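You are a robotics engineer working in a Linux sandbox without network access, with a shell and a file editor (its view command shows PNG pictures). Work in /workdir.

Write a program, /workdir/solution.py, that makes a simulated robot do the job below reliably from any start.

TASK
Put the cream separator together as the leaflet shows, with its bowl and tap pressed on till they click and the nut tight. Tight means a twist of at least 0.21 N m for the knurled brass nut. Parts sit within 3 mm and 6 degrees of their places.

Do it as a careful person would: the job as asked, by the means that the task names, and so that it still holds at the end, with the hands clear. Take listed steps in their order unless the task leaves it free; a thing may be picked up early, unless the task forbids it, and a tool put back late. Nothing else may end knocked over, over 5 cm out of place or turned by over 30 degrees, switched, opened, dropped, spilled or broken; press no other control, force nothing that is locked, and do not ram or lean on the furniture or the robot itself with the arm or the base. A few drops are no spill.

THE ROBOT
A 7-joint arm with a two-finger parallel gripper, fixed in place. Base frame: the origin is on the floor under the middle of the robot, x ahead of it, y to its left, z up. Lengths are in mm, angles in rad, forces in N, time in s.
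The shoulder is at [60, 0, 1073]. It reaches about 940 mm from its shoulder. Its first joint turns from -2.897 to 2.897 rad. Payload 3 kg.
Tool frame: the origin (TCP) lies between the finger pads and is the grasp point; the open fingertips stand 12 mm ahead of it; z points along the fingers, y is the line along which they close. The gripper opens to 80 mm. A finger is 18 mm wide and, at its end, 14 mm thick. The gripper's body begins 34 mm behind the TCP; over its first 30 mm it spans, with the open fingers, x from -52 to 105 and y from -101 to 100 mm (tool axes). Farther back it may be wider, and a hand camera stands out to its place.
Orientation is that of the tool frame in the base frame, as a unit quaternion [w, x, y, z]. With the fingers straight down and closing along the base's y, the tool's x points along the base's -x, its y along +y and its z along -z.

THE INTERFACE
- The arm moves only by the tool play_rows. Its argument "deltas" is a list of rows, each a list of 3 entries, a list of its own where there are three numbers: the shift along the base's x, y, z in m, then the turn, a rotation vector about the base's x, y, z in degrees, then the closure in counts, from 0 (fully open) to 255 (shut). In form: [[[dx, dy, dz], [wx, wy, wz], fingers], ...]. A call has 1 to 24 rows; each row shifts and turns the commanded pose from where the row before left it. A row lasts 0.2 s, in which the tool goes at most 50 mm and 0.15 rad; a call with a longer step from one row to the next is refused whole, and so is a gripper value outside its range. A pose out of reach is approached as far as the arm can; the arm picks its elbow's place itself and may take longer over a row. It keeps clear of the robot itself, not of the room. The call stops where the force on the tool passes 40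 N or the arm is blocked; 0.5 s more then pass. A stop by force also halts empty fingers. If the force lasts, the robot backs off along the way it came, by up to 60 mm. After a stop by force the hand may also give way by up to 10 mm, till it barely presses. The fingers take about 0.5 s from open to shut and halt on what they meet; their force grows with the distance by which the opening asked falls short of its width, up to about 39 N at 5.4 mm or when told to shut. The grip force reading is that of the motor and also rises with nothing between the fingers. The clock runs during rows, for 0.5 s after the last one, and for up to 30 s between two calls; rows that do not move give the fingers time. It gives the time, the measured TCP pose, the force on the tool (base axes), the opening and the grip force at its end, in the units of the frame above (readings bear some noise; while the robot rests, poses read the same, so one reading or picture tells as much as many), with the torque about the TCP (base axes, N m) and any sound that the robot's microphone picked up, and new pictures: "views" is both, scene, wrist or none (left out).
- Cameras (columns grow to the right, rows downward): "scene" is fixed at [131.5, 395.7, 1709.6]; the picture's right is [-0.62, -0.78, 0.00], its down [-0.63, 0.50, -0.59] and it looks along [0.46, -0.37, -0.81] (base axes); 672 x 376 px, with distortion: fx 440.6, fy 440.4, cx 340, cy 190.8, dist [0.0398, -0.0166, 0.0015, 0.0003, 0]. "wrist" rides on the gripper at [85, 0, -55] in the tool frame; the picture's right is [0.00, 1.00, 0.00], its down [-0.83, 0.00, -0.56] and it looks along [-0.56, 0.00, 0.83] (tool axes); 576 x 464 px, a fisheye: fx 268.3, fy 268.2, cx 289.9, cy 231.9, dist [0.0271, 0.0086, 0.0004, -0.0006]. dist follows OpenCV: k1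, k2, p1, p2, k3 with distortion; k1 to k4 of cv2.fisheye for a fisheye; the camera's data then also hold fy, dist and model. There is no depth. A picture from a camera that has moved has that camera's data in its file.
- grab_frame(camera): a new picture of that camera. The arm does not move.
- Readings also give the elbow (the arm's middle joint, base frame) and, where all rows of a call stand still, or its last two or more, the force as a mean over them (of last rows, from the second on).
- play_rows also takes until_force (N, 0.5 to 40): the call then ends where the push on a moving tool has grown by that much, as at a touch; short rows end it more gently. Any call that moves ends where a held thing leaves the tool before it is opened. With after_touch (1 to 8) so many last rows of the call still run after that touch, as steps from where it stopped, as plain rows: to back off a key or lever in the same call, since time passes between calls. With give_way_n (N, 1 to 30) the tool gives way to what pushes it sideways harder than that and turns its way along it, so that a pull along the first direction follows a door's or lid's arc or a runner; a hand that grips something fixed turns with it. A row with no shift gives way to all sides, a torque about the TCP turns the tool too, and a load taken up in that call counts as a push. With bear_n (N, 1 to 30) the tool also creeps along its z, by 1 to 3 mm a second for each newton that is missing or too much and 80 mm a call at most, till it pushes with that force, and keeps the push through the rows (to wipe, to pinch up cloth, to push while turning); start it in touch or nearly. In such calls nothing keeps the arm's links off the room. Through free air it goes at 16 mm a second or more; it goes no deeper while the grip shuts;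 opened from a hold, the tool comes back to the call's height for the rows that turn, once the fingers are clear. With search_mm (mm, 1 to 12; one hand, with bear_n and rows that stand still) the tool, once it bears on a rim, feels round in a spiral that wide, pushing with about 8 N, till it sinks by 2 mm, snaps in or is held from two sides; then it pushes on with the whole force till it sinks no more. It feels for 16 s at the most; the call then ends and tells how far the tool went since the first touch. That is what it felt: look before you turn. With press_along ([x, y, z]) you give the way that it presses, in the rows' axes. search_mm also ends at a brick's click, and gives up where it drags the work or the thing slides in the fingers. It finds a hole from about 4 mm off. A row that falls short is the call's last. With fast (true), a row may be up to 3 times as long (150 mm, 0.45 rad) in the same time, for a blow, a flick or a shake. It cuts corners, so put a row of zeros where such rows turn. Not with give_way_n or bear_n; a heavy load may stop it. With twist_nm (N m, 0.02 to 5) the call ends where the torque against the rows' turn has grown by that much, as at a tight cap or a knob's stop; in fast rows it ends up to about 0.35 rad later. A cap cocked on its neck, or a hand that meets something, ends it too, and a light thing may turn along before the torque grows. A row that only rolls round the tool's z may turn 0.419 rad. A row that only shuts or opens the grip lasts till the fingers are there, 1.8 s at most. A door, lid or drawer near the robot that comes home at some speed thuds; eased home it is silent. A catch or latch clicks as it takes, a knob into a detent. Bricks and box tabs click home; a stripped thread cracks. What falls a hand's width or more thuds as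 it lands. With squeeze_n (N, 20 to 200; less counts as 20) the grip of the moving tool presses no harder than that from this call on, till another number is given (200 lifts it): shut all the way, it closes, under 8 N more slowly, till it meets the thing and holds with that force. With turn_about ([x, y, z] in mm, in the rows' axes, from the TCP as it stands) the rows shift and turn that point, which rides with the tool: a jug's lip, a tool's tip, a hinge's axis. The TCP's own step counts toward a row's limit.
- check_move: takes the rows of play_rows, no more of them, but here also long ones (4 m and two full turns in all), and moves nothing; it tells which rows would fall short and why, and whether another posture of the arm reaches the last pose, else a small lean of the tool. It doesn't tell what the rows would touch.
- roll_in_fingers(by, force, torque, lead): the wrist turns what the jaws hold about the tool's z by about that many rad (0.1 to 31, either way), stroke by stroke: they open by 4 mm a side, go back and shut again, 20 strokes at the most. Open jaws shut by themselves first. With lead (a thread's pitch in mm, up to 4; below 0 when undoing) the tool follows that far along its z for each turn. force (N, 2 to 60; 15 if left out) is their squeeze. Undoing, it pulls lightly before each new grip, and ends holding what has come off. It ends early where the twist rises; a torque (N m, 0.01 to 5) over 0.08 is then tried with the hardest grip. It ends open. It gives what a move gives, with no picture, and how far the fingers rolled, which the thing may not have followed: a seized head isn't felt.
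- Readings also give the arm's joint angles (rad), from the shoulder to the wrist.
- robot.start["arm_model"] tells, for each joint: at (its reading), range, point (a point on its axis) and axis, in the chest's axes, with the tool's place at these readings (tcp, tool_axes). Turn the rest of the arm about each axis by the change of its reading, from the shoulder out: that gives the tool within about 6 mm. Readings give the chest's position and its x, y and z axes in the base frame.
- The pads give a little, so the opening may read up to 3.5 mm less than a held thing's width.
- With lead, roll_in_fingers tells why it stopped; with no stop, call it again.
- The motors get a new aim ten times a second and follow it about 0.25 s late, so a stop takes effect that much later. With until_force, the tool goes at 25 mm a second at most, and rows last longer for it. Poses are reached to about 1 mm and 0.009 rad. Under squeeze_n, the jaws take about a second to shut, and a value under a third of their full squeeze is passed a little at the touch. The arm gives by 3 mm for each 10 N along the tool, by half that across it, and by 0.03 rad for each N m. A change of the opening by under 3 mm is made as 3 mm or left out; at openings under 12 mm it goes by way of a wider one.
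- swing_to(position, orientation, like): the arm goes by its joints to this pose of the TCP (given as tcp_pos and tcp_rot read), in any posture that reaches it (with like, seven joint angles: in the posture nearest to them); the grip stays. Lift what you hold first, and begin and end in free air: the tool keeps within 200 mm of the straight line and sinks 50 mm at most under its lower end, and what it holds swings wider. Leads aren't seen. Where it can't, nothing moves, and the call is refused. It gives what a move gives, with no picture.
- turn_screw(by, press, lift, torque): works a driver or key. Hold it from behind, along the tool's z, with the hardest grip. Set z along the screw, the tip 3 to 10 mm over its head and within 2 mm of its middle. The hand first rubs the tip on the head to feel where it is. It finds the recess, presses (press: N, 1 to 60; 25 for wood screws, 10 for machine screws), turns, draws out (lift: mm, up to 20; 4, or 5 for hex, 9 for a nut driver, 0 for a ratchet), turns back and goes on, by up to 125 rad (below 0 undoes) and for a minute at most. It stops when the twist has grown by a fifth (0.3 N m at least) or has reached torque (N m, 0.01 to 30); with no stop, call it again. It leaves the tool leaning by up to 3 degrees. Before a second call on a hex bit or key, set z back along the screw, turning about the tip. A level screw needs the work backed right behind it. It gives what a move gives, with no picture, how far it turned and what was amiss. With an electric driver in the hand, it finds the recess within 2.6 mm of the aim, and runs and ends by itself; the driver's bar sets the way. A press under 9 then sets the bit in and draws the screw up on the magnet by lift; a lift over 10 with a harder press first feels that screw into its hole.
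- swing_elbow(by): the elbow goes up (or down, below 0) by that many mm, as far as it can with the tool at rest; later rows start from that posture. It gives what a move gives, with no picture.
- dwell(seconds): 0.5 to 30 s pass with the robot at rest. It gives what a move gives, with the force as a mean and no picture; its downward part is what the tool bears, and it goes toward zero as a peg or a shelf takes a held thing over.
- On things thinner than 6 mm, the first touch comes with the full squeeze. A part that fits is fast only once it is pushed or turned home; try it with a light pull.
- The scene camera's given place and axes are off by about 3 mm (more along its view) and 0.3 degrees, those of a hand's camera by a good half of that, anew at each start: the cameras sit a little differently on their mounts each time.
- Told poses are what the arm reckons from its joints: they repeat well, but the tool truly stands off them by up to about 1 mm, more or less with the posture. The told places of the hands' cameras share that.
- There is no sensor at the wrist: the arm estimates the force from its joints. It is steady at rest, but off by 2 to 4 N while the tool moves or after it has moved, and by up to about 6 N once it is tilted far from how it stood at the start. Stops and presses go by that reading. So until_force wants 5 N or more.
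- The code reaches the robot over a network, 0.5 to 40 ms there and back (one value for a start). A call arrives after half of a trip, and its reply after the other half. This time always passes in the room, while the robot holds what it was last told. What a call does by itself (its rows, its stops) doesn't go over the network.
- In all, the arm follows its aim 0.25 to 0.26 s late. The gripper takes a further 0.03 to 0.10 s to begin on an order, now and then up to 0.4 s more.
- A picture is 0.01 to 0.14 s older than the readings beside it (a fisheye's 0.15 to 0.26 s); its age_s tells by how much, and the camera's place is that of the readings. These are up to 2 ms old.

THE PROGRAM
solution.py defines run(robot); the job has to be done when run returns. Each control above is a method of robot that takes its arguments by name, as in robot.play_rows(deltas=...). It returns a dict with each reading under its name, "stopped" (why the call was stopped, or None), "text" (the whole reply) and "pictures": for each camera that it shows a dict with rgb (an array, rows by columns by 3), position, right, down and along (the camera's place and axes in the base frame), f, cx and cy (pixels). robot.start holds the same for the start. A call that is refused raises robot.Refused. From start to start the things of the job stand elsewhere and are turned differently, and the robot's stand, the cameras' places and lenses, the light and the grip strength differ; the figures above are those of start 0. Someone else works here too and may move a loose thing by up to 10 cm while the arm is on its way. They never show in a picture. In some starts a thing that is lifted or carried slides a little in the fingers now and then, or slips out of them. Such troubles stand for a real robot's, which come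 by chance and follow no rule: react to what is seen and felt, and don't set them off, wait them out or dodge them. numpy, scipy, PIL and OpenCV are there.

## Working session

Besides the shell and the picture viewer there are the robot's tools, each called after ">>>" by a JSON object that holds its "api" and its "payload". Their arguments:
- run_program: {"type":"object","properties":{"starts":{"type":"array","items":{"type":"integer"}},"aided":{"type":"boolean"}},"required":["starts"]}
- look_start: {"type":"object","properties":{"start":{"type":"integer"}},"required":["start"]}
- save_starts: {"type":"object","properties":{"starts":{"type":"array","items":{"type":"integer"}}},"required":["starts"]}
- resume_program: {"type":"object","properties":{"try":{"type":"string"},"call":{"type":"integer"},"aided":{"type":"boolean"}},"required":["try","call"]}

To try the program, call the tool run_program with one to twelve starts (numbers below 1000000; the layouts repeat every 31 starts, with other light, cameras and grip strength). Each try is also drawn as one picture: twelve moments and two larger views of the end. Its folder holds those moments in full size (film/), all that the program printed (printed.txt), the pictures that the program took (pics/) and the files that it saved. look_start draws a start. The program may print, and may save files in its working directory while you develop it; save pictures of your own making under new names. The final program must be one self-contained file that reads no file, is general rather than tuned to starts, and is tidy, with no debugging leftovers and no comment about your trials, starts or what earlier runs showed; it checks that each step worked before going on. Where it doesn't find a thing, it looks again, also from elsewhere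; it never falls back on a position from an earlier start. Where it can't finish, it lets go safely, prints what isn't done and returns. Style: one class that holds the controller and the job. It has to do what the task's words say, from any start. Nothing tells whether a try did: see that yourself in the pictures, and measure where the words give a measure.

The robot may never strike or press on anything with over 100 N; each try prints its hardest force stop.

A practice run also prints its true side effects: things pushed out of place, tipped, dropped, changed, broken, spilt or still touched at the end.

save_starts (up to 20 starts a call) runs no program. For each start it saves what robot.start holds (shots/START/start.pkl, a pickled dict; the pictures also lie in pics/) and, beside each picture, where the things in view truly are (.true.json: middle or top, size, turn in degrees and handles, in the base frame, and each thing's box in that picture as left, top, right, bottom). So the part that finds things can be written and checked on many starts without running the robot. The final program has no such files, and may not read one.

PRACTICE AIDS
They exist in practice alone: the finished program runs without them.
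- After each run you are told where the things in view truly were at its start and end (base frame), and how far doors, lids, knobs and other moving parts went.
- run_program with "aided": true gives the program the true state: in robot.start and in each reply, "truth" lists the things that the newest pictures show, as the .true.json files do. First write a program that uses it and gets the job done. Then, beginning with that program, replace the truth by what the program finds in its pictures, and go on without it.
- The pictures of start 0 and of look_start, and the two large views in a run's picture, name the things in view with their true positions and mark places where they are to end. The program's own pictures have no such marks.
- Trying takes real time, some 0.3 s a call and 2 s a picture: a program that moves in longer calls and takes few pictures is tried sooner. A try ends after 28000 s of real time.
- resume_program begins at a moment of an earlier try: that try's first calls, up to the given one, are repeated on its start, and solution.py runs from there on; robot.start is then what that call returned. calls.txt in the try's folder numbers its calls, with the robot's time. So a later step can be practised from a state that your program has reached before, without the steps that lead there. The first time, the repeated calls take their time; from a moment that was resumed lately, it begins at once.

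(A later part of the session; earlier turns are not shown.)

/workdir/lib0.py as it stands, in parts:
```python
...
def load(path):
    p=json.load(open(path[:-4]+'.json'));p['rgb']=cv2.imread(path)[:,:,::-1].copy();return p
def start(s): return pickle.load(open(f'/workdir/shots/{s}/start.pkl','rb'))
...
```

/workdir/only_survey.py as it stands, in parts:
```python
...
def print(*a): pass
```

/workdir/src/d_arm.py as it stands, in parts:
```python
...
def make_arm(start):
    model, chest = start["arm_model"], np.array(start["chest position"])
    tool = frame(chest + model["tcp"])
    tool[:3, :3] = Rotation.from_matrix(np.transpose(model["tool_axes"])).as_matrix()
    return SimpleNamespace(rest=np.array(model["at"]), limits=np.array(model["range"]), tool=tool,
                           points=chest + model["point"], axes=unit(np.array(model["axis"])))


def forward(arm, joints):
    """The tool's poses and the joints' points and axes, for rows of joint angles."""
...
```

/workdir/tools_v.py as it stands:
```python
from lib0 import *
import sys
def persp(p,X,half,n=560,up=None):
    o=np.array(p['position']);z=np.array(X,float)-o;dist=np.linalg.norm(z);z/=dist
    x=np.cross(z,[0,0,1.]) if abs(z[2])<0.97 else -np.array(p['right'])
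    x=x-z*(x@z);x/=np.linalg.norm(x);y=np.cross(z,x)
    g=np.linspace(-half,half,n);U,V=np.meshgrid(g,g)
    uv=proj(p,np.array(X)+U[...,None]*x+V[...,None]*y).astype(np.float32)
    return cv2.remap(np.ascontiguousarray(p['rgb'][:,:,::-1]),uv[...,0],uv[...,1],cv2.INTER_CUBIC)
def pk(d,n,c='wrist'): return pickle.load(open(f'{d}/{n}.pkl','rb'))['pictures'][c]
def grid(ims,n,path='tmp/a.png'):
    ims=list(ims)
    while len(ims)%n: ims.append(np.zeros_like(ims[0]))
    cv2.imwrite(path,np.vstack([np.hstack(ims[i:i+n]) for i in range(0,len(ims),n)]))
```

```bash
cd /workdir && n=$(grep -n "install nut" runs/019_start15/log.txt | cut -d: -f1); tail -n +$n runs/019_start15/log.txt | cut -c1-260 | head -50
```

```text
install nut
 grasp nut cost 1053 tilt 16 q [0.16, 0.61, 0.5, 2.19, -0.68, 0.77, -3.2]
 grasp nut cost 53 tilt 16 q [0.16, 0.61, 0.5, 2.19, -0.68, 0.77, -3.2]
pick nut
   180 271.1 play_1 [480.3, 200.4, 953.3] F[-1.9, -0.3, -0.7] Tz-0.13 w41.8 g0 q[0.41, -0.07, 0.03, 2.49, 0.01, 0.71, -0.34] 
 grasp nut cost 53 tilt 16 q [0.16, 0.61, 0.5, 2.19, -0.68, 0.77, -3.2]
   181 272.8 play_1 [479.8, 200.4, 983.7] F[-1.6, 0.9, -0.6] Tz-0.20 w41.8 g0 q[0.41, -0.13, 0.03, 2.46, 0.01, 0.8, -0.35] 
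   182 277.9 swing [444.8, 295.3, 983.6] F[-2.5, -0.8, 0.9] Tz-0.04 w41.8 g0 q[0.26, 0.06, 0.45, 2.2, -0.19, 1.14, -3.57] 
   183 279.6 play_5 [444.2, 296.0, 801.0] F[-1.8, -0.7, 0.2] Tz-0.06 w41.8 g0 q[0.3, 0.45, 0.37, 2.24, -0.46, 0.78, -3.35] 
   184 280.3 play_1 [444.3, 295.7, 801.0] F[-1.8, -0.8, 0.0] Tz-0.07 w41.8 g0 q[0.3, 0.45, 0.37, 2.24, -0.46, 0.78, -3.35] 
 fit ['nut']  n184 0.94 at [444.1 295.6 740. ] d [-0.   0.2  0. ] rot [0. 0. 0.] tilt 0.0
take nut
   185 283.1 play_10 [444.6, 295.6, 759.7] F[-2.2, -2.0, 2.8] Tz0.04 w41.8 g0 q[0.33, 0.56, 0.33, 2.21, -0.53, 0.72, -3.3] stopped in row 10: touch
release nut
   186 283.8 play_1 [444.6, 295.6, 759.8] F[-1.8, -1.9, 2.1] Tz0.04 w41.8 g0 q[0.33, 0.56, 0.33, 2.21, -0.52, 0.72, -3.3] 
   187 284.9 play_3 [444.0, 295.1, 805.7] F[-1.3, -1.1, -0.3] Tz-0.08 w41.8 g0 q[0.29, 0.44, 0.39, 2.24, -0.46, 0.79, -3.35] 
!! take: LookupError("the fingers didn't get hold of the nut")
!! pick: LookupError("the fingers didn't get hold of the nut")
   188 285.6 play_1 [444.0, 295.1, 835.6] F[-1.3, -1.2, 0.0] Tz-0.07 w41.8 g0 q[0.26, 0.37, 0.42, 2.26, -0.41, 0.84, -3.39] 
   189 286.4 play_1 [444.0, 295.2, 835.3] F[-1.2, -1.1, 0.1] Tz-0.05 w41.8 g0 q[0.26, 0.37, 0.42, 2.25, -0.41, 0.84, -3.39] 
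find_parts 
   190 288.2 play_6 [444.0, 295.0, 1080.0] F[-2.0, -0.7, -0.5] Tz0.07 w41.8 g0 q[0.2, -0.06, 0.5, 2.07, -0.12, 1.37, -3.65] 
   191 293.8 swing [264.4, 320.2, 1079.9] F[-1.0, -2.1, 0.8] Tz-0.06 w41.8 g0 q[0.97, -0.53, 0.03, 2.57, 0.01, 1.1, -0.01] 
   192 294.5 play_1 [264.4, 320.2, 1079.8] F[-1.1, -2.1, 0.7] Tz-0.06 w41.8 g0 q[0.97, -0.52, 0.03, 2.57, 0.01, 1.1, -0.02] 
   193 297.1 swing [438.9, -30.4, 1079.6] F[-2.6, 0.4, 0.3] Tz0.05 w41.8 g0 q[-0.08, -0.52, -0.0, 2.57, 0.0, 1.1, -0.0] 
   194 297.8 play_1 [438.9, -29.9, 1079.6] F[-2.5, 0.5, 0.3] Tz0.05 w41.8 g0 q[-0.08, -0.53, -0.0, 2.57, 0.0, 1.1, -0.0] 
   195 299.4 swing [403.1, 163.8, 1079.6] F[-2.6, 0.3, 1.3] Tz-0.04 w41.8 g0 q[0.43, -0.52, 0.01, 2.57, 0.0, 1.1, -0.0] 
   196 300.2 play_1 [403.4, 163.3, 1079.6] F[-2.9, 0.3, 1.2] Tz-0.03 w41.8 g0 q[0.43, -0.52, 0.01, 2.57, 0.01, 1.1, -0.0] 
 grasp nut cost 1054 tilt 16 q [0.16, 0.61, 0.5, 2.19, -0.68, 0.77, -3.2]
 grasp nut cost 54 tilt 16 q [0.16, 0.61, 0.5, 2.19, -0.68, 0.77, -3.2]
pick nut
   197 302.6 play_1 [403.3, 163.3, 1079.6] F[-2.9, 0.3, 1.2] Tz-0.04 w41.8 g0 q[0.43, -0.52, 0.01, 2.57, 0.01, 1.1, -0.0] 
 grasp nut cost 54 tilt 16 q [0.16, 0.61, 0.5, 2.19, -0.68, 0.77, -3.2]
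 route gaps [157. 151.  -0.]
   198 309.2 swing [443.9, 295.2, 1080.3] F[-1.1, -0.4, 1.5] Tz-0.09 w41.8 g0 q[0.4, -0.05, 0.31, 2.07, -0.13, 1.37, -3.64] 
   199 311.1 play_7 [443.6, 295.6, 801.4] F[-1.3, -1.2, 1.8] Tz-0.06 w41.8 g0 q[0.33, 0.44, 0.35, 2.24, -0.44, 0.78, -3.35] 
   200 311.8 play_1 [443.7, 295.2, 801.5] F[-1.5, -1.7, 1.7] Tz-0.06 w41.8 g0 q[0.33, 0.44, 0.35, 2.25, -0.44, 0.77, -3.35] 
 fit ['nut']  n200 0.95 at [444.2 295.7 740. ] d [0.3 0.4 0. ] rot [0. 0. 0.] tilt 0.0
take nut
   201 314.6 play_10 [443.8, 295.5, 759.6] F[-3.8, -2.6, 3.7] Tz0.01 w41.8 g0 q[0.36, 0.55, 0.31, 2.22, -0.51, 0.71, -3.3] stopped in row 10: touch
release nut
   202 315.4 play_1 [443.8, 295.5, 759.7] F[-3.1, -1.8, 0.6] Tz0.02 w41.8 g0 q[0.36, 0.55, 0.31, 2.22, -0.51, 0.71, -3.3] 
   203 316.5 play_3 [443.8, 295.5, 805.5] F[0.0, -0.4, -0.5] Tz-0.05 w41.8 g0 q[0.31, 0.44, 0.36, 2.25, -0.45, 0.78, -3.35] 
!! take: LookupError("the fingers didn't get hold of the nut")
!! pick: LookupError("the fingers didn't get hold of the nut")
   204 317.2 play_1 [444.0, 295.0, 834.7] F[-0.6, -0.5, 0.7] Tz-0.06 w41.8 g0 q[0.29, 0.37, 0.4, 2.26, -0.4, 0.83, -3.39] 
   205 317.9 play_1 [443.9, 295.4, 835.0] F[-0.6, -0.9, 0.8] Tz-0.03 w41.8 g0 q[0.29, 0.37, 0.4, 2.26, -0.4, 0.83, -3.39] 
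find_parts 
   206 319.8 play_6 [444.0, 294.8, 1080.3] F[-4.0, -2.0, 0.2] Tz0.01 w41.8 g0 q[0.23, -0.06, 0.47, 2.07, -0.12, 1.37, -3.65] 
   207 325.4 swing [264.4, 320.1, 1079.8] F[-1.2, 0.4, 0.6] Tz-0.06 w41.8 g0 q[0.98, -0.53, 0.03, 2.57, 0.01, 1.1, -0.01] 
```

```bash
cd /workdir && grep -n "grasp float\|grasp blue\|grasp chamber" runs/019_start14/log.txt | head -20; sed -n 340,392p runs/019_start14/log.txt | cut -c1-230; sed -n 464,484p runs/019_start14/log.txt | cut -c1-200
```

```text
18: grasp chamber cost 9 tilt 0 q [0.89, 0.24, 0.0, 2.83, -0.0, 0.07, -3.04]
19: grasp float cost 28 tilt 24 q [0.13, 0.66, 0.0, 1.94, 0.32, 0.91, -2.73]
341: grasp blue spout cost 59 tilt 4 q [-0.78, 0.5, 1.0, 2.79, 1.57, -0.36, 0.88]
342: grasp chamber cost 9 tilt 0 q [0.89, 0.24, 0.0, 2.83, -0.0, 0.07, 0.63]
343: grasp float cost 29 tilt 12 q [-0.93, 1.04, 1.0, 2.14, -1.14, 0.68, -0.76]
346: grasp blue spout cost 59 tilt 4 q [-0.78, 0.5, 1.0, 2.79, 1.57, -0.36, 0.88]
433: grasp chamber cost 10 tilt 0 q [0.89, 0.24, 0.0, 2.83, -0.0, 0.07, -2.77]
436: grasp chamber cost 10 tilt 0 q [0.89, 0.24, 0.0, 2.83, -0.0, 0.07, -2.77]
466: grasp float cost 27 tilt 12 q [-0.93, 1.04, 1.0, 2.14, -1.14, 0.68, -0.76]
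469: grasp float cost 27 tilt 12 q [-0.93, 1.04, 1.0, 2.14, -1.14, 0.68, -0.76]
494: grasp float cost 28 tilt 12 q [-0.93, 1.04, 1.0, 2.14, -1.14, 0.68, -0.76]
497: grasp float cost 28 tilt 12 q [-0.93, 1.04, 1.0, 2.14, -1.14, 0.68, -0.76]
521: grasp float cost 28 tilt 12 q [-0.93, 1.04, 1.0, 2.14, -1.14, 0.68, -0.76]
524: grasp float cost 28 tilt 12 q [-0.93, 1.04, 1.0, 2.14, -1.14, 0.68, -0.76]
547: grasp float cost 28 tilt 12 q [-0.93, 1.04, 1.0, 2.14, -1.14, 0.68, -0.76]
550: grasp float cost 28 tilt 12 q [-0.93, 1.04, 1.0, 2.14, -1.14, 0.68, -0.76]
573: grasp float cost 28 tilt 12 q [-0.94, 1.04, 1.0, 2.14, -1.14, 0.68, -0.76]
576: grasp float cost 28 tilt 12 q [-0.94, 1.04, 1.0, 2.14, -1.14, 0.68, -0.76]
600: grasp float cost 28 tilt 12 q [-0.94, 1.04, 1.0, 2.14, -1.14, 0.68, -0.76]
603: grasp float cost 28 tilt 12 q [-0.94, 1.04, 1.0, 2.14, -1.14, 0.68, -0.76]
install blue spout
 grasp blue spout cost 59 tilt 4 q [-0.78, 0.5, 1.0, 2.79, 1.57, -0.36, 0.88]
 grasp chamber cost 9 tilt 0 q [0.89, 0.24, 0.0, 2.83, -0.0, 0.07, 0.63]
 grasp float cost 29 tilt 12 q [-0.93, 1.04, 1.0, 2.14, -1.14, 0.68, -0.76]
pick blue spout
   207 446.4 play_1 [479.2, 200.0, 966.2] F[-0.2, 1.8, -1.8] Tz-0.21 w8.4 g0 q[0.23, -0.09, 0.21, 2.47, 0.04, 0.78, 0.62] 
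 grasp blue spout cost 59 tilt 4 q [-0.78, 0.5, 1.0, 2.79, 1.57, -0.36, 0.88]
   208 450.6 swing [565.1, -28.8, 1036.7] F[2.5, 1.6, -0.4] Tz-0.05 w8.4 g0 q[-0.48, -0.18, 0.61, 2.5, 1.84, 0.0, -0.38] 
   209 453.9 swing [348.7, 7.7, 965.9] F[0.0, 1.6, -2.7] Tz-0.06 w8.4 g0 q[-0.97, -1.29, 1.07, 2.94, 1.11, 1.39, 1.51] 
   210 455.2 play_4 [348.9, 7.8, 813.9] F[0.9, 2.0, -0.9] Tz-0.16 w8.4 g0 q[-1.19, -1.08, 1.72, 2.94, 1.69, 1.08, 1.31] 
   211 455.9 play_1 [348.7, 8.1, 813.8] F[-0.2, 1.2, -0.7] Tz-0.18 w8.4 g0 q[-1.19, -1.08, 1.72, 2.94, 1.69, 1.08, 1.31] 
 fit ['blue spout']  n211 0.94 at [305.5  47.3 740. ] d [ 0.2 -0.2  0. ] rot [0. 0. 0.] tilt 0.0
 fit ['blue spout']  n211 0.94 at [305.5  47.3 740. ] d [ 0. -0.  0.] rot [0.  0.  0.4] tilt 0.0
take blue spout
   212 458.4 play_9 [348.8, 7.6, 772.2] F[0.3, 1.0, -0.6] Tz0.06 w8.4 g0 q[-1.31, -1.09, 1.91, 2.88, 1.86, 1.05, 1.24] 
   213 459.3 play_1 [348.8, 7.6, 772.2] F[0.1, 1.0, -0.4] Tz0.03 w1.2 g39 q[-1.31, -1.09, 1.91, 2.88, 1.86, 1.05, 1.24] 
   214 460.4 play_3 [349.0, 7.5, 812.8] F[-0.4, 2.0, -2.7] Tz-0.14 w1.2 g39 q[-1.19, -1.06, 1.72, 2.93, 1.69, 1.06, 1.31] 
   215 461.1 play_1 [349.0, 7.4, 812.9] F[-0.4, 2.0, -2.7] Tz-0.15 w1.2 g39 q[-1.19, -1.06, 1.72, 2.94, 1.69, 1.06, 1.31] 
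 fit ['blue spout'] held n215 0.88 at [303.7  43.5 779.5] d [ 3.9  0.8 -1.2] rot [ 0.8 -0.3  3.5] tilt 1.0
 fit ['blue spout'] held n215 0.88 at [305.1  43.3 780.5] d [ 3.1  2.  -0.2] rot [1.4 0.  3.3] tilt 1.5
seat blue spout
 route gaps [-49. -49.  21.]
   216 463.1 play_4 [330.1, 22.2, 861.7] F[-0.6, 1.3, -2.2] Tz-0.19 w1.2 g39 q[-0.96, -1.27, 1.5, 3.03, 1.57, 1.31, 1.45] out of reach, approached as far as the arm can: row 2 (row 2: joint 4 at its end (1 is at the shoulder); sho
!! seat: LookupError('the arm was stopped on its way')
   217 463.8 play_1 [330.0, 22.7, 891.3] F[-0.3, 0.7, -3.8] Tz-0.29 w1.2 g39 q[-0.94, -1.46, 1.41, 3.03, 1.5, 1.51, 1.47] 
   218 464.5 play_1 [329.8, 22.7, 891.6] F[-0.6, 1.1, -3.8] Tz-0.35 w1.2 g39 q[-0.94, -1.46, 1.41, 3.03, 1.49, 1.51, 1.47] 
 fit ['blue spout'] held n218 0.89 at [284.7  59.3 859.3] d [0.2 0.4 0.2] rot [ 0.5 -0.3  0.2] tilt 0.5
 fit ['blue spout'] held n218 0.89 at [284.7  59.3 859.3] d [0.2 0.4 0.2] rot [ 0.5 -0.3  0.2] tilt 0.5
seat blue spout
   219 465.7 play_6 [329.0, 30.8, 900.0] F[-0.7, 1.1, -2.8] Tz-0.13 w1.2 g39 q[-0.88, -1.51, 1.4, 3.03, 1.46, 1.52, 1.5] out of reach, approached as far as the arm can: row 1 (row 1: the arm would meet the robot's body; short by 1
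!! seat: LookupError('the arm was stopped on its way')
   220 466.4 play_1 [329.3, 30.6, 930.6] F[-1.5, 1.3, -2.8] Tz-0.15 w1.2 g39 q[-0.89, -1.51, 1.25, 3.01, 1.32, 1.54, 1.51] 
   221 467.1 play_1 [329.3, 30.7, 930.3] F[-1.9, 1.6, -2.6] Tz-0.17 w1.2 g39 q[-0.89, -1.51, 1.25, 3.01, 1.32, 1.54, 1.51] 
 fit ['blue spout'] held n221 0.89 at [283.3  64.3 896.3] d [ 0.   0.2 -0. ] rot [ 0.1 -0.   0.1] tilt 2.5
 fit ['blue spout'] held n221 0.89 at [283.3  64.3 896.3] d [0.  0.2 0. ] rot [ 0.1 -0.   0.1] tilt 2.5
seat blue spout
   222 469.2 play_2 [381.8, -18.5, 958.4] F[-0.2, 1.7, -1.4] Tz-0.04 w1.2 g39 q[-1.15, -1.34, 1.19, 2.89, 1.28, 1.38, 1.24] 
   REFUSED swing_to it found no way there; nothing moved
   223 471.2 play_4 [398.7, 72.9, 1008.3] F[0.8, 1.3, -1.7] Tz-0.11 w1.2 g39 q[-1.01, -1.32, 1.06, 2.76, 1.19, 1.51, 1.07] 
   224 472.3 play_3 [401.8, 134.9, 1056.7] F[-0.9, 1.1, -3.1] Tz-0.12 w1.2 g39 q[-0.93, -1.25, 0.97, 2.64, 1.12, 1.6, 0.87] 
   225 473.5 play_3 [411.0, 171.5, 1085.8] F[-1.2, 0.3, -2.3] Tz-0.26 w1.2 g39 q[-0.92, -1.15, 0.95, 2.51, 1.08, 1.65, 0.66] 
   226 474.6 play_3 [432.7, 199.5, 1086.6] F[-0.7, 0.9, -1.4] Tz-0.16 w1.2 g39 q[-0.96, -1.04, 1.03, 2.39, 1.04, 1.63, 0.45] 
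   227 475.6 play_2 [461.9, 226.3, 1055.4] F[-1.0, 1.8, -1.9] Tz-0.03 w1.2 g38 q[-1.05, -0.96, 1.21, 2.28, 1.01, 1.55, 0.26] 
   228 476.8 play_3 [490.5, 258.1, 999.9] F[0.5, 0.9, -2.5] Tz-0.16 w1.2 g38 q[-1.16, -0.97, 1.44, 2.17, 0.98, 1.43, 0.08] 
   229 477.5 play_1 [490.7, 257.0, 969.9] F[-1.6, 0.1, -1.5] Tz-0.13 w1.2 g39 q[-1.18, -0.97, 1.51, 2.2, 1.02, 1.37, 0.07] 
lower blue spout
   230 480.4 play_8 [490.5, 256.7, 911.5] F[-0.6, 1.2, -2.5] Tz0.02 w1.2 g39 q[-1.23, -1.0, 1.64, 2.23, 1.12, 1.28, 0.03] 
   231 481.1 play_1 [490.3, 256.9, 911.7] F[-0.6, 1.1, -2.5] Tz0.01 w1.2 g39 q[-1.23, -1.0, 1.64, 2.23, 1.12, 1.28, 0.03] 
 fit ['blue spout'] held n231 0.84 at [479.3 200.  879.3] d [-0.3 -0.  -0.2] rot [-0.1  0.4  0.3] tilt 0.6
 fit ['blue spout'] held n231 0.84 at [479.3 199.9 879.3] d [-0.3 -0.  -0.2] rot [-0.1  0.4  0.2] tilt 0.6
   232 481.9 play_1 [489.6, 258.8, 911.5] F[0.1, 1.5, -2.2] Tz-0.07 w1.2 g39 q[-1.22, -1.01, 1.64, 2.24, 1.12, 1.27, 0.05] 
   233 483.9 play_6 [490.8, 257.7, 894.1] F[-0.8, 1.2, -0.3] Tz-0.01 w1.2 g39 q[-1.24, -1.03, 1.68, 2.24, 1.16, 1.26, 0.04] stopped in row 6: touch
release blue spout
 fit ['chamber']  n275 0.91 at [479.7 200.1 901.9] d [ 0.4  0.1 -0.1] rot [-0.1  0.2 -0. ] tilt 0.2
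install float
 grasp float cost 27 tilt 12 q [-0.93, 1.04, 1.0, 2.14, -1.14, 0.68, -0.76]
pick float
   276 541.5 play_1 [480.0, 200.9, 994.8] F[-0.2, 1.3, -1.5] Tz-0.18 w21.8 g0 q[0.39, -0.14, 0.05, 2.44, 0.01, 0.84, -0.42] 
 grasp float cost 27 tilt 12 q [-0.93, 1.04, 1.0, 2.14, -1.14, 0.68, -0.76]
   277 542.7 play_1 [479.0, 201.1, 1023.7] F[0.3, 0.7, -3.1] Tz-0.08 w21.8 g0 q[0.39, -0.19, 0.05, 2.41, 0.01, 0.92, -0.43] 
   278 545.3 swing [591.6, 106.4, 1024.7] F[-0.8, 2.5, -2.0] Tz-0.20 w21.8 g0 q[-0.77, 0.04, 0.92, 2.18, 0.22, 0.92, -1.55] 
   279 546.8 play_5 [591.7, 106.7, 811.6] F[0.7, 0.8, -0.7] Tz-0.04 w21.8 g0 q[-0.52, 0.55, 0.64, 2.25, -0.24, 0.44, -1.3] 
   280 547.5 play_1 [591.4, 106.7, 811.4] F[-0.2, 0.5, -0.6] Tz-0.04 w21.8 g0 q[-0.52, 0.55, 0.63, 2.26, -0.25, 0.44, -1.3] 
 fit ['float']  n280 0.80 at [592.  107.4 740. ] d [0.5 0.5 0. ] rot [0. 0. 0.] tilt 0.0
take float
   281 550.7 play_10 [596.6, 106.4, 794.3] F[-1.5, 2.2, -3.2] Tz-0.25 w21.8 g0 q[-0.48, 0.59, 0.59, 2.23, -0.28, 0.4, -1.29] the forearm leant on something, up to 42 N; hardest press of base, trunk or
   282 552.1 play_6 [597.6, 107.5, 784.1] F[-0.1, 0.6, -2.3] Tz-0.04 w21.8 g0 q[-0.46, 0.62, 0.56, 2.23, -0.3, 0.37, -1.28] the forearm leant on something, up to 42 N; hardest press of base, trunk or 
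   283 553.1 play_5 [600.3, 107.8, 785.4] F[-1.8, 1.7, -3.1] Tz-0.19 w21.8 g0 q[-0.45, 0.62, 0.56, 2.22, -0.3, 0.36, -1.27] the forearm leant on something, up to 44 N; hardest press of base, trunk or 
release float
   284 553.8 play_1 [600.3, 107.8, 785.4] F[-1.9, 1.7, -3.2] Tz-0.20 w21.8 g0 q[-0.45, 0.62, 0.56, 2.22, -0.3, 0.36, -1.27] the forearm leant on something, up to 12 N; hardest press of base, trunk or 
   285 554.9 play_3 [599.8, 107.6, 829.9] F[-1.5, 0.7, -2.1] Tz-0.21 w21.8 g0 q[-0.53, 0.51, 0.66, 2.25, -0.23, 0.44, -1.31] the forearm leant on something, up to 11 N; hardest press of base, trunk or
!! take: LookupError("the fingers didn't get hold of the float")
!! pick: LookupError("the fingers didn't get hold of the float")
   286 555.6 play_1 [599.6, 107.3, 859.8] F[0.2, 1.9, -2.7] Tz-0.12 w21.8 g0 q[-0.59, 0.44, 0.73, 2.26, -0.17, 0.5, -1.34] hardest press of base, trunk or arm so far: 43 N; stops so far: 3
```

View /workdir/runs/019_start14/film.png

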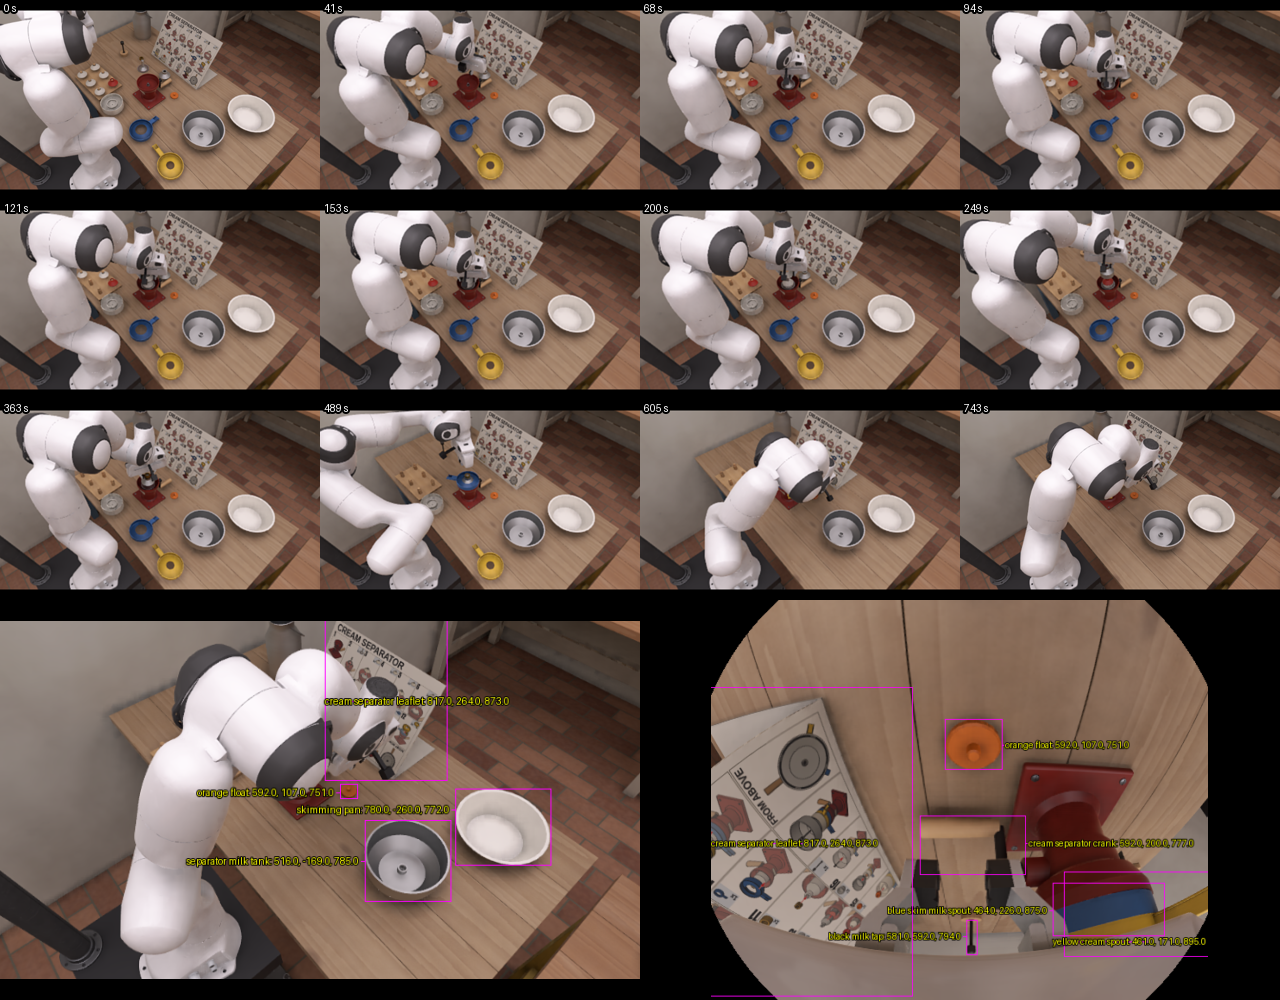

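```bash
cd /workdir && cat dev.py | head -40; cat lib0.py; cat > t_ik.py <<'E'
import re,glob,sys
import numpy as np
from dev import *
from lib0 import start
np.set_printoptions(suppress=True,precision=2,linewidth=200)
rows=[]
for f in sorted(glob.glob('runs/01[679]_start*/log.txt')):
    prev=None
    for l in open(f):
        m=re.match(r'   (\d+) ([\d.]+) (\w+) (\[.*?\]) F.* q(\[.*?\]) (.*)',l)
        if not m: continue
        q=np.array(eval(m[5]));p=np.array(eval(m[4]));t=float(m[2])
        if prev is not None and m[3].startswith('play') and 'reach' not in m[6] and 'blocked' not in m[6]:
            rows.append((f,int(m[1]),prev[0],q,np.linalg.norm(p-prev[1]),t-prev[2]))
        prev=(q,p,t)
import pickle;pickle.dump(rows,open('tmp/ikrows.pkl','wb'));print(len(rows))
E
python3 t_ik.py
```

```text
import os;os.environ["OMP_NUM_THREADS"]=os.environ["OPENBLAS_NUM_THREADS"]="1"
import pickle,glob,time,sys
import numpy as np, cv2
src=''.join(open(f).read() for f in sorted(glob.glob('/workdir/src/[a-y]_*.py')))
exec(compile(src,'core','exec'),globals())
import lib0
from tools_v import grid
def toolpose(r):
    T=np.eye(4);q=r['tcp_rot'];T[:3,:3]=Rotation.from_quat([q[1],q[2],q[3],q[0]]).as_matrix();T[:3,3]=r['tcp_pos'];return T
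def campose(p):
    T=np.eye(4);T[:3,:3]=np.array([p['right'],p['down'],p['along']]).T;T[:3,3]=p['position'];return T
def lv(path,mount=None,cam='wrist',width=80):
    r=pickle.load(open(path,'rb'));p=r['pictures'][cam];v=make_view(p);v.rgb=p['rgb'];v.width=r.get('gripper_width',width)
    if 'tcp_rot' in r: v.tool=toolpose(r)
    else:
        st=lib0.start(int(path.split('_start')[1].split('/')[0])%31);M=np.linalg.inv(toolpose(st))@campose(st['pictures']['wrist']);v.tool=campose(p)@np.linalg.inv(M)
    v.wood=np.array([.19,.2,4.9])
    if mount is not None: remount(v,mount)
    if cam=='wrist': mask_hand(v,v.tool,v.width)
    return v
def draw(v,items=(),k=2,crop=None,mask=False,size=None):
    im=(255*(v.rgb[:,:,::-1]/255.)**.8).astype(np.uint8)
    if mask: im=(im*(0.5+0.5*v.clear[...,None])+(1-v.clear[...,None])*[0,60,0]).astype(np.uint8)
    o=np.zeros(2)
    if crop is not None:
        c=project(v,np.array(crop[0],float));h=crop[1];o=np.round(c-h);k=size/(2*h)
        im=cv2.warpAffine(im,np.array([[k,0,(0.5-o[0])*k-.5],[0,k,(0.5-o[1])*k-.5]]),(size,size),flags=cv2.INTER_CUBIC)
    else: im=cv2.resize(im,None,fx=k,fy=k,interpolation=cv2.INTER_CUBIC)
    for form,pose in items:
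        P,_=edge_points(form,pose,v.position)
        for u in (project(v,P)-o+.5)*k-.5: cv2.circle(im,(int(u[0]*16),int(u[1]*16)),14,(0,255,0),-1,cv2.LINE_AA,4)
    return im
import numpy as np, cv2, json, pickle
from scipy.spatial.transform import Rotation as Rot
def rays(p,uv):
    uv=np.asarray(uv,float).reshape(-1,1,2)
    K=np.array([[p['f'],0,p['cx']],[0,p['fy'],p['cy']],[0,0,1]])
    D=np.array(p['dist'],float)
    if p['model']=='fisheye':
        x=(uv[:,0,0]-p['cx'])/p['f'];y=(uv[:,0,1]-p['cy'])/p['fy']
        rd=np.hypot(x,y)+1e-12;th=rd.copy()
        for _ in range(10):
            t2=th*th; th=rd/(1+t2*(D[0]+t2*(D[1]+t2*(D[2]+t2*D[3]))))
        c=np.stack([np.sin(th)*x/rd,np.sin(th)*y/rd,np.cos(th)],1)
    else:
        n=cv2.undistortPoints(uv,K,D)[:,0]; c=np.c_[n,np.ones(len(n))]; c/=np.linalg.norm(c,axis=1)[:,None]
    return c@np.array([p['right'],p['down'],p['along']])
def onz(p,uv,z):
    r=rays(p,uv);o=np.array(p['position']);return o+r*((z-o[2])/r[:,2])[:,None]
def proj(p,X):
    X=np.asarray(X,float);c=(X-np.array(p['position']))@np.array([p['right'],p['down'],p['along']]).T
    D=p['dist']
    if p['model']=='fisheye':
        r=np.hypot(c[...,0],c[...,1])+1e-12;th=np.arctan2(r,c[...,2]);t2=th*th
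        s=th*(1+t2*(D[0]+t2*(D[1]+t2*(D[2]+t2*D[3]))))/r
        x,y=c[...,0]*s,c[...,1]*s
    else:
        a,b=c[...,0]/c[...,2],c[...,1]/c[...,2];r2=a*a+b*b;k=1+r2*(D[0]+r2*(D[1]+r2*D[4]))
        x=a*k+2*D[2]*a*b+D[3]*(r2+2*a*a);y=b*k+D[2]*(r2+2*b*b)+2*D[3]*a*b
    return np.stack([p['cx']+p['f']*x,p['cy']+p['fy']*y],-1)
def load(path):
    p=json.load(open(path[:-4]+'.json'));p['rgb']=cv2.imread(path)[:,:,::-1].copy();return p
def start(s): return pickle.load(open(f'/workdir/shots/{s}/start.pkl','rb'))
def truth(s):
    T={}
    for c in ['scene','wrist']:
        for t in json.load(open(f'/workdir/shots/{s}/pics/000_{c}.true.json'))['things']:
            T[(t['name'],tuple(t['centre']))]=t
    return list(T.values())
4306
```

```bash
cd /workdir && cat > t_ik2.py <<'E'
import pickle
from dev import *
from lib0 import start
np.set_printoptions(suppress=True,precision=2,linewidth=200)
rows=pickle.load(open('tmp/ikrows.pkl','rb'))
arms={}
def arm_of(f):
    s=int(f.split('_start')[1].split('/')[0])%31
    if s not in arms: arms[s]=make_arm(start(s))
    return arms[s]
print(arm_of(rows[0][0]).limits.T)
def jac(arm,q):
    t,p,a=forward(arm,q[None]);return t[0],np.concatenate([np.cross(a[0],t[0,:3,3]-p[0])/1000,a[0]],1).T
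def glide(arm,q,T,n=12):
    T0=forward(arm,q[None])[0][0];q=q.copy()
    rv=Rotation.from_matrix(T[:3,:3]@T0[:3,:3].T).as_rotvec()
    for k in list(np.linspace(0,1,n+1)[1:])+[1,1]:
        t,J=jac(arm,q);R=Rotation.from_rotvec(rv*k).as_matrix()@T0[:3,:3];p=T0[:3,3]+(T[:3,3]-T0[:3,3])*k
        e=np.r_[(p-t[:3,3])/1000,Rotation.from_matrix(R@t[:3,:3].T).as_rotvec()]
        q+=J.T@np.linalg.solve(J@J.T+1e-6*np.eye(6),e)
    return q
out=[]
for f,n,a,b,d,dt in rows:
    if d<100: continue
    arm=arm_of(f);T=forward(arm,b[None])[0][0];p=glide(arm,a,T)
    out.append((np.abs(p-b).max(),f[5:16],n,a,b,p,d))
out.sort(key=lambda r:-r[0])
print(len(out),np.percentile([r[0] for r in out],[50,80,90,95,99]))
for r in out[:14]: print('%.2f'%r[0],r[1],r[2],'%.0f'%r[6],r[3],r[4],r[5]-r[4])
print()
for r in sorted(out,key=lambda r:-abs(r[3][2]-r[4][2]))[:14]: print('%.2f'%r[0],r[1],r[2],'%.0f'%r[6],r[3],r[4],r[5]-r[4])
E
python3 t_ik2.py
```

```text
[[-2.86 -1.73 -2.86  0.1  -2.86 -0.58 -3.65]
 [ 2.86  1.73  2.86  3.04  2.86  3.12  2.08]]
455 [0.02 0.02 0.03 0.04 0.11]
1.83 019_start18 205 153 [-0.08 -0.39  0.11  2.77  0.06  0.76  2.07] [-1.68 -0.5   1.94  2.71  1.12  0.52  1.33] [ 1.57  0.62 -1.83  0.1  -1.19 -0.3   0.83]
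0.93 017_start16 352 112 [ 0.98 -0.14  0.56  1.63  0.07  1.63 -0.2 ] [ 2.04 -0.18 -0.2   1.7  -0.03  1.61 -0.5 ] [-0.93 -0.04  0.81 -0.    0.16  0.01 -0.13]
0.33 017_start16 434 180 [ 1.72 -0.19  0.09  2.18  0.02  1.15 -0.53] [ 2.05 -0.18 -0.2   1.7  -0.04  1.61 -0.49] [-0.33  0.    0.29  0.    0.05 -0.   -0.04]
0.22 017_start16 326 180 [ 1.76 -0.18  0.05  2.17  0.01  1.15 -0.54] [ 1.98 -0.18 -0.15  1.7  -0.02  1.62 -0.51] [-0.22  0.    0.2   0.    0.03 -0.   -0.03]
0.11 017_start17 80 140 [ 0.31 -0.05  0.12  2.39  0.01  0.8  -0.36] [ 0.42  0.26  0.    2.44 -0.    0.44 -0.36] [-0.11  0.    0.1  -0.   -0.06  0.    0.04]
0.11 019_start15 199 279 [ 0.4  -0.05  0.31  2.07 -0.13  1.37 -3.64] [ 0.33  0.44  0.35  2.24 -0.44  0.78 -3.35] [ 0.11 -0.01 -0.1   0.    0.06 -0.02 -0.04]
0.10 019_start15 215 278 [ 0.4  -0.05  0.3   2.07 -0.13  1.37 -3.64] [ 0.34  0.45  0.34  2.24 -0.44  0.78 -3.36] [ 0.1  -0.01 -0.1   0.    0.06 -0.02 -0.04]
0.10 017_start16 346 211 [ 0.4   0.13  0.11  1.87 -0.01  1.13  1.76] [0.49 0.17 0.01 1.28 0.   1.69 1.75] [-0.09  0.    0.1  -0.   -0.02  0.    0.01]
0.10 019_start15 231 277 [ 0.39 -0.05  0.31  2.07 -0.14  1.37 -3.63] [ 0.33  0.45  0.35  2.24 -0.44  0.78 -3.36] [ 0.1  -0.01 -0.1   0.    0.06 -0.02 -0.04]
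0.10 019_start15 263 279 [ 0.39 -0.05  0.32  2.07 -0.14  1.37 -3.63] [ 0.33  0.45  0.35  2.24 -0.45  0.78 -3.35] [ 0.1  -0.01 -0.09  0.    0.06 -0.02 -0.04]
0.10 019_start17 130 140 [ 0.32 -0.04  0.11  2.39  0.01  0.8  -0.36] [ 0.42  0.27  0.    2.43 -0.01  0.44 -0.35] [-0.1   0.    0.09 -0.   -0.06  0.    0.04]
0.09 019_start15 247 279 [ 0.39 -0.05  0.31  2.07 -0.13  1.37 -3.64] [ 0.34  0.45  0.34  2.24 -0.43  0.77 -3.36] [ 0.09 -0.01 -0.09  0.    0.06 -0.01 -0.04]
0.09 019_start7/ 208 185 [ 0.32  0.1  -0.07  2.25 -0.11  0.6  -2.72] [ 0.27  0.51 -0.05  2.25 -0.23  0.19 -2.6 ] [ 0.05  0.   -0.04  0.    0.09 -0.   -0.07]
0.08 019_start15 279 278 [ 0.38 -0.05  0.33  2.07 -0.13  1.37 -3.64] [ 0.33  0.45  0.34  2.24 -0.44  0.77 -3.35] [ 0.08 -0.01 -0.08  0.    0.05 -0.01 -0.04]

1.83 019_start18 205 153 [-0.08 -0.39  0.11  2.77  0.06  0.76  2.07] [-1.68 -0.5   1.94  2.71  1.12  0.52  1.33] [ 1.57  0.62 -1.83  0.1  -1.19 -0.3   0.83]
0.01 019_start18 211 346 [-1.68 -0.49  1.94  2.71  1.12  0.51  1.34] [-1.55 -0.53  0.9   2.44  1.02  1.08  1.93] [ 0.01  0.01 -0.01  0.   -0.01 -0.01  0.  ]
0.93 017_start16 352 112 [ 0.98 -0.14  0.56  1.63  0.07  1.63 -0.2 ] [ 2.04 -0.18 -0.2   1.7  -0.03  1.61 -0.5 ] [-0.93 -0.04  0.81 -0.    0.16  0.01 -0.13]
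0.01 019_start14 210 152 [-0.97 -1.29  1.07  2.94  1.11  1.39  1.51] [-1.19 -1.08  1.72  2.94  1.69  1.08  1.31] [-0.    0.01 -0.   -0.   -0.   -0.01 -0.  ]
0.04 019_start18 268 212 [-0.58  0.52  0.66  2.28 -0.65  0.53 -0.71] [-0.88 -0.06  1.02  2.24  0.06  0.93 -1.21] [-0.04 -0.    0.04 -0.    0.01  0.   -0.  ]
0.00 019_start18 262 216 [-0.84 -0.06  0.98  2.23  0.06  0.94 -1.21] [-0.57  0.52  0.65  2.28 -0.64  0.52 -0.72] [ 0. -0. -0.  0.  0. -0. -0.]
0.02 019_start14 297 268 [-0.82 -0.06  0.95  2.1   0.29  1.07 -1.59] [-0.51  0.55  0.63  2.26 -0.25  0.43 -1.3 ] [-0.02  0.01  0.02 -0.   -0.02  0.    0.02]
0.04 017_start18 266 211 [-0.54  0.5   0.62  2.29 -0.6   0.51 -1.  ] [-0.79 -0.05  0.93  2.24  0.05  0.93 -1.47] [-0.04 -0.    0.04 -0.    0.    0.   -0.  ]
0.03 019_start14 367 269 [-0.81 -0.06  0.93  2.1   0.3   1.07 -1.59] [-0.51  0.54  0.62  2.26 -0.23  0.43 -1.31] [-0.02  0.01  0.02 -0.   -0.03  0.    0.02]
0.33 017_start16 434 180 [ 1.72 -0.19  0.09  2.18  0.02  1.15 -0.53] [ 2.05 -0.18 -0.2   1.7  -0.04  1.61 -0.49] [-0.33  0.    0.29  0.    0.05 -0.   -0.04]
0.00 019_start14 385 269 [-0.8  -0.06  0.93  2.1   0.3   1.07 -1.59] [-0.52  0.55  0.64  2.26 -0.26  0.43 -1.3 ] [ 0. -0. -0.  0.  0. -0. -0.]
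0.01 019_start14 279 213 [-0.77  0.04  0.92  2.18  0.22  0.92 -1.55] [-0.52  0.55  0.64  2.25 -0.24  0.44 -1.3 ] [ 0.01 -0.   -0.01  0.    0.01 -0.   -0.01]
0.00 019_start14 315 269 [-0.8  -0.06  0.92  2.1   0.3   1.07 -1.59] [-0.52  0.55  0.64  2.26 -0.25  0.43 -1.3 ] [ 0. -0. -0.  0.  0. -0. -0.]
0.01 019_start14 349 268 [-0.78 -0.06  0.91  2.1   0.3   1.07 -1.59] [-0.52  0.55  0.64  2.26 -0.25  0.43 -1.31] [ 0.01 -0.   -0.01  0.    0.01 -0.   -0.01]
```

```bash
cd /workdir && cat vf.py | head -40; ls runs/019_start15/pics | sed -n 25,50p | tr '\n' ' '; sed -n 1,12p t_sp.py; cat t_plan5.py
```

```text
from dev import *
import json
def load_run(run):
    F=pickle.load(open('runs/%s/fits.pkl'%run,'rb'));V={f['n']:f['view'] for f in F if 'view' in f};return V,[f for f in F if 'kind' in f]
def getview(run,V,n):
    p=lib0.load(sorted(glob.glob('runs/%s/pics/*_wrist.png'%run),key=lambda f:int(f.split('/')[-1].split('_')[0]))[sorted(V).index(n)-len(V)]);v=make_view(p);v.rgb=p['rgb'];vars(v).update(V[n]);mask_hand(v,v.tool,v.width);return v
if __name__=='__main__':
    ims=[];size=int(os.environ.get('SZ',400))
    for a in sys.argv[1:]:
        run,ns=a.split(':');V,F=load_run(run)
        for n in map(int,ns.split(',')):
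            v=getview(run,V,n);fs=[f for f in F if f['n']==n and f['kind']]
            if not fs: im=cv2.resize(draw(v,k=1),(size,size))
            else:
                f=fs[-1];form=SHAPES[f['kind'][0]];c=placed(f['pose'],np.array([0,0,form.height/2]));h=max(form.radius,form.height/2)*float(os.environ.get('Z',1.5))*268/np.linalg.norm(c-v.position)
                im=draw(v,[] if 'RAW' in os.environ else [(SHAPES[g['kind'][0]],g['pose']) for g in fs],crop=(c,min(h,280)),size=size)
            cv2.putText(im,'%s:%d'%(run[4:],n),(4,14),0,.5,(0,0,255),1);ims.append(im)
    grid(ims,int(os.environ.get('C',3)),'tmp/a.png')
048_wrist.json 048_wrist.png 053_wrist.json 053_wrist.png 058_wrist.json 058_wrist.png 064_wrist.json 064_wrist.png 071_wrist.json 071_wrist.png 078_wrist.json 078_wrist.png 083_wrist.json 083_wrist.png 089_wrist.json 089_wrist.png 095_wrist.json 095_wrist.png 101_wrist.json 101_wrist.png 105_wrist.json 105_wrist.png 111_wrist.json 111_wrist.png 117_wrist.json 117_wrist.png from vf import *
import pickle
class U(pickle.Unpickler):
    def find_class(s,m,n): return super().find_class(m,n)
def state(run,i=0):
    fs=sorted(glob.glob('runs/%s/state_*.pkl'%run),key=lambda f:int(f.split('_')[-1][:-4]));return pickle.load(open(fs[i],'rb'))
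if __name__=='__main__':
    ims=[]
    for s in map(int,sys.argv[1:]):
        run='017_start%d'%s;S=state(run);V,F=load_run(run)
        for t in lib0.truth(s):
            if 'spout' in t['name']: print(s,t['name'],t['centre'],t.get('yaw'),{k:v for k,v in t.items() if k not in('name','centre','box')})
from t_sv import *
def fake(A):
    L=[]
    def pick(p,for_good=True):
        g,j,c=A.choose_grasp(p,for_good);A.held=p;A.hold=np.linalg.inv(g)@p.pose;A.for_good=for_good;A.aim=g
        gap=clearances(A.arm,j[None],A.obstacles(p),finger_balls(p.opening))[0]
        if c>50 or not for_good: L.append('%s%s@%s c%.0f t%.0f gap%.0f q4=%.2f q5=%.1f'%('' if for_good else '*',p.kind,placed(np.linalg.inv(A.stand),p.pose[:3,3])[:2].round().astype(int).tolist(),c,np.degrees(np.arcsin(-g[2,0])),gap,j[3],j[4]))
    def travel(pose,like):
        gap=clearances(A.arm,like[None],A.obstacles(A.held,*[o for o in A.parts if o.seated and o.form.radius<40]),np.zeros((0,4)))[0]
        if gap<10: L.append('(end %s gap %.0f)'%(A.held.kind,gap))
    def release(p): A.held=None;L.append('->%s'%placed(np.linalg.inv(A.stand),p.pose[:3,3])[:2].round().astype(int).tolist())
    A.pick=pick;A.travel=travel;A.measure_held=lambda:0;A.touch=lambda *a:0;A.release=release;A.lower=lambda *a:0
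    def finish(p,goal): p.pose=goal;p.seated=True;A.held=None
    A.finish=finish;return L
if __name__=='__main__':
  for s in map(int,sys.argv[1:]):
    A=load(s);t0=time.time();L=fake(A)
    f,A.crank=stand_blocks(A.stand);A.fixtures=f+[b for b in A.fixtures if b.half[2]>100]
    new=leaflet_steps()
    for a,b in zip(new,A.parts): a.pose,a.holder=b.pose,b.holder
    A.parts=new
    for p in A.parts: A.fetch(p);A.seat(p)
    print(s,'%.0fs'%(time.time()-t0),' '.join(L),flush=True)
```

```bash
cd /workdir && Z=6 SZ=600 C=2 python3 vf.py 019_start15:184,200 && sed -n '/install blue/,/lower blue/p' runs/019_start18/log.txt | cut -c1-250
```

```text
install blue spout
 grasp blue spout cost 19 tilt 0 q [0.73, 0.35, -0.5, 2.7, 0.93, 0.21, 1.43]
 grasp chamber cost 9 tilt 0 q [0.69, 0.25, 0.0, 2.82, -0.0, 0.07, 0.69]
 grasp float cost 21 tilt 0 q [-0.94, 0.96, 1.0, 2.18, -1.27, 0.81, -0.63]
pick blue spout
   203 446.8 play_1 [480.1, 199.4, 966.5] F[1.6, -0.8, 0.2] Tz-0.11 w9.9 g0 q[0.24, -0.09, 0.2, 2.47, 0.06, 0.78, 0.94] 
 grasp blue spout cost 19 tilt 0 q [0.73, 0.35, -0.5, 2.7, 0.93, 0.21, 1.43]
   204 449.6 swing [427.9, 7.9, 966.6] F[0.4, -0.8, 0.7] Tz0.04 w9.9 g0 q[-0.08, -0.39, 0.11, 2.77, 0.06, 0.76, 2.07] 
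   205 452.4 play_4 [428.5, 7.5, 813.2] F[1.8, 1.0, 2.8] Tz0.11 w9.9 g0 q[-1.68, -0.5, 1.94, 2.71, 1.12, 0.52, 1.33] 
   206 453.2 play_1 [428.7, 7.7, 813.5] F[1.7, 0.7, 2.8] Tz0.09 w9.9 g0 q[-1.68, -0.49, 1.93, 2.71, 1.12, 0.52, 1.33] 
 fit ['blue spout']  n206 0.92 at [377.5  37.5 740. ] d [0.1 0.4 0. ] rot [0. 0. 0.] tilt 0.0
 fit ['blue spout']  n206 0.93 at [377.5  37.6 740. ] d [0.  0.1 0. ] rot [ 0.   0.  -0.2] tilt 0.0
take blue spout
   207 455.7 play_9 [428.5, 7.7, 771.4] F[0.7, 0.1, 1.5] Tz0.18 w9.9 g0 q[-1.87, -0.6, 2.17, 2.65, 1.34, 0.5, 1.18] 
   208 456.6 play_1 [428.5, 7.7, 771.5] F[0.4, 0.3, 1.4] Tz0.19 w1.0 g31 q[-1.87, -0.6, 2.17, 2.65, 1.34, 0.5, 1.18] 
   209 457.8 play_3 [427.8, 8.0, 812.6] F[2.2, -0.8, -0.3] Tz-0.02 w1.0 g32 q[-1.68, -0.48, 1.94, 2.72, 1.12, 0.51, 1.34] 
   210 458.5 play_1 [428.0, 8.0, 812.5] F[2.2, -0.7, 0.0] Tz-0.01 w0.8 g32 q[-1.68, -0.49, 1.94, 2.71, 1.12, 0.51, 1.34] 
 fit ['blue spout'] held n210 0.86 at [380.6  40.9 781.9] d [-4.4  1.6  0.9] rot [ 0.3 -0.2 -3.9] tilt 0.3
 fit ['blue spout'] held n210 0.86 at [380.6  40.9 781.9] d [-4.4  1.7  0.9] rot [ 0.3 -0.2 -3.9] tilt 0.4
seat blue spout
   211 461.8 play_9 [493.8, -203.7, 1078.0] F[0.6, -0.2, 0.2] Tz0.07 w1.0 g32 q[-1.55, -0.53, 0.9, 2.44, 1.02, 1.08, 1.93] 
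   212 465.9 swing [476.9, 257.2, 1298.8] F[0.0, -1.2, -1.9] Tz0.00 w0.8 g32 q[0.55, -0.18, 0.0, 1.68, -0.0, 1.65, 0.42] 
   213 468.1 play_8 [476.9, 257.8, 969.2] F[1.2, -1.7, 2.5] Tz0.05 w0.8 g31 q[0.52, -0.02, 0.04, 2.38, -0.0, 0.79, 0.42] 
lower blue spout
```

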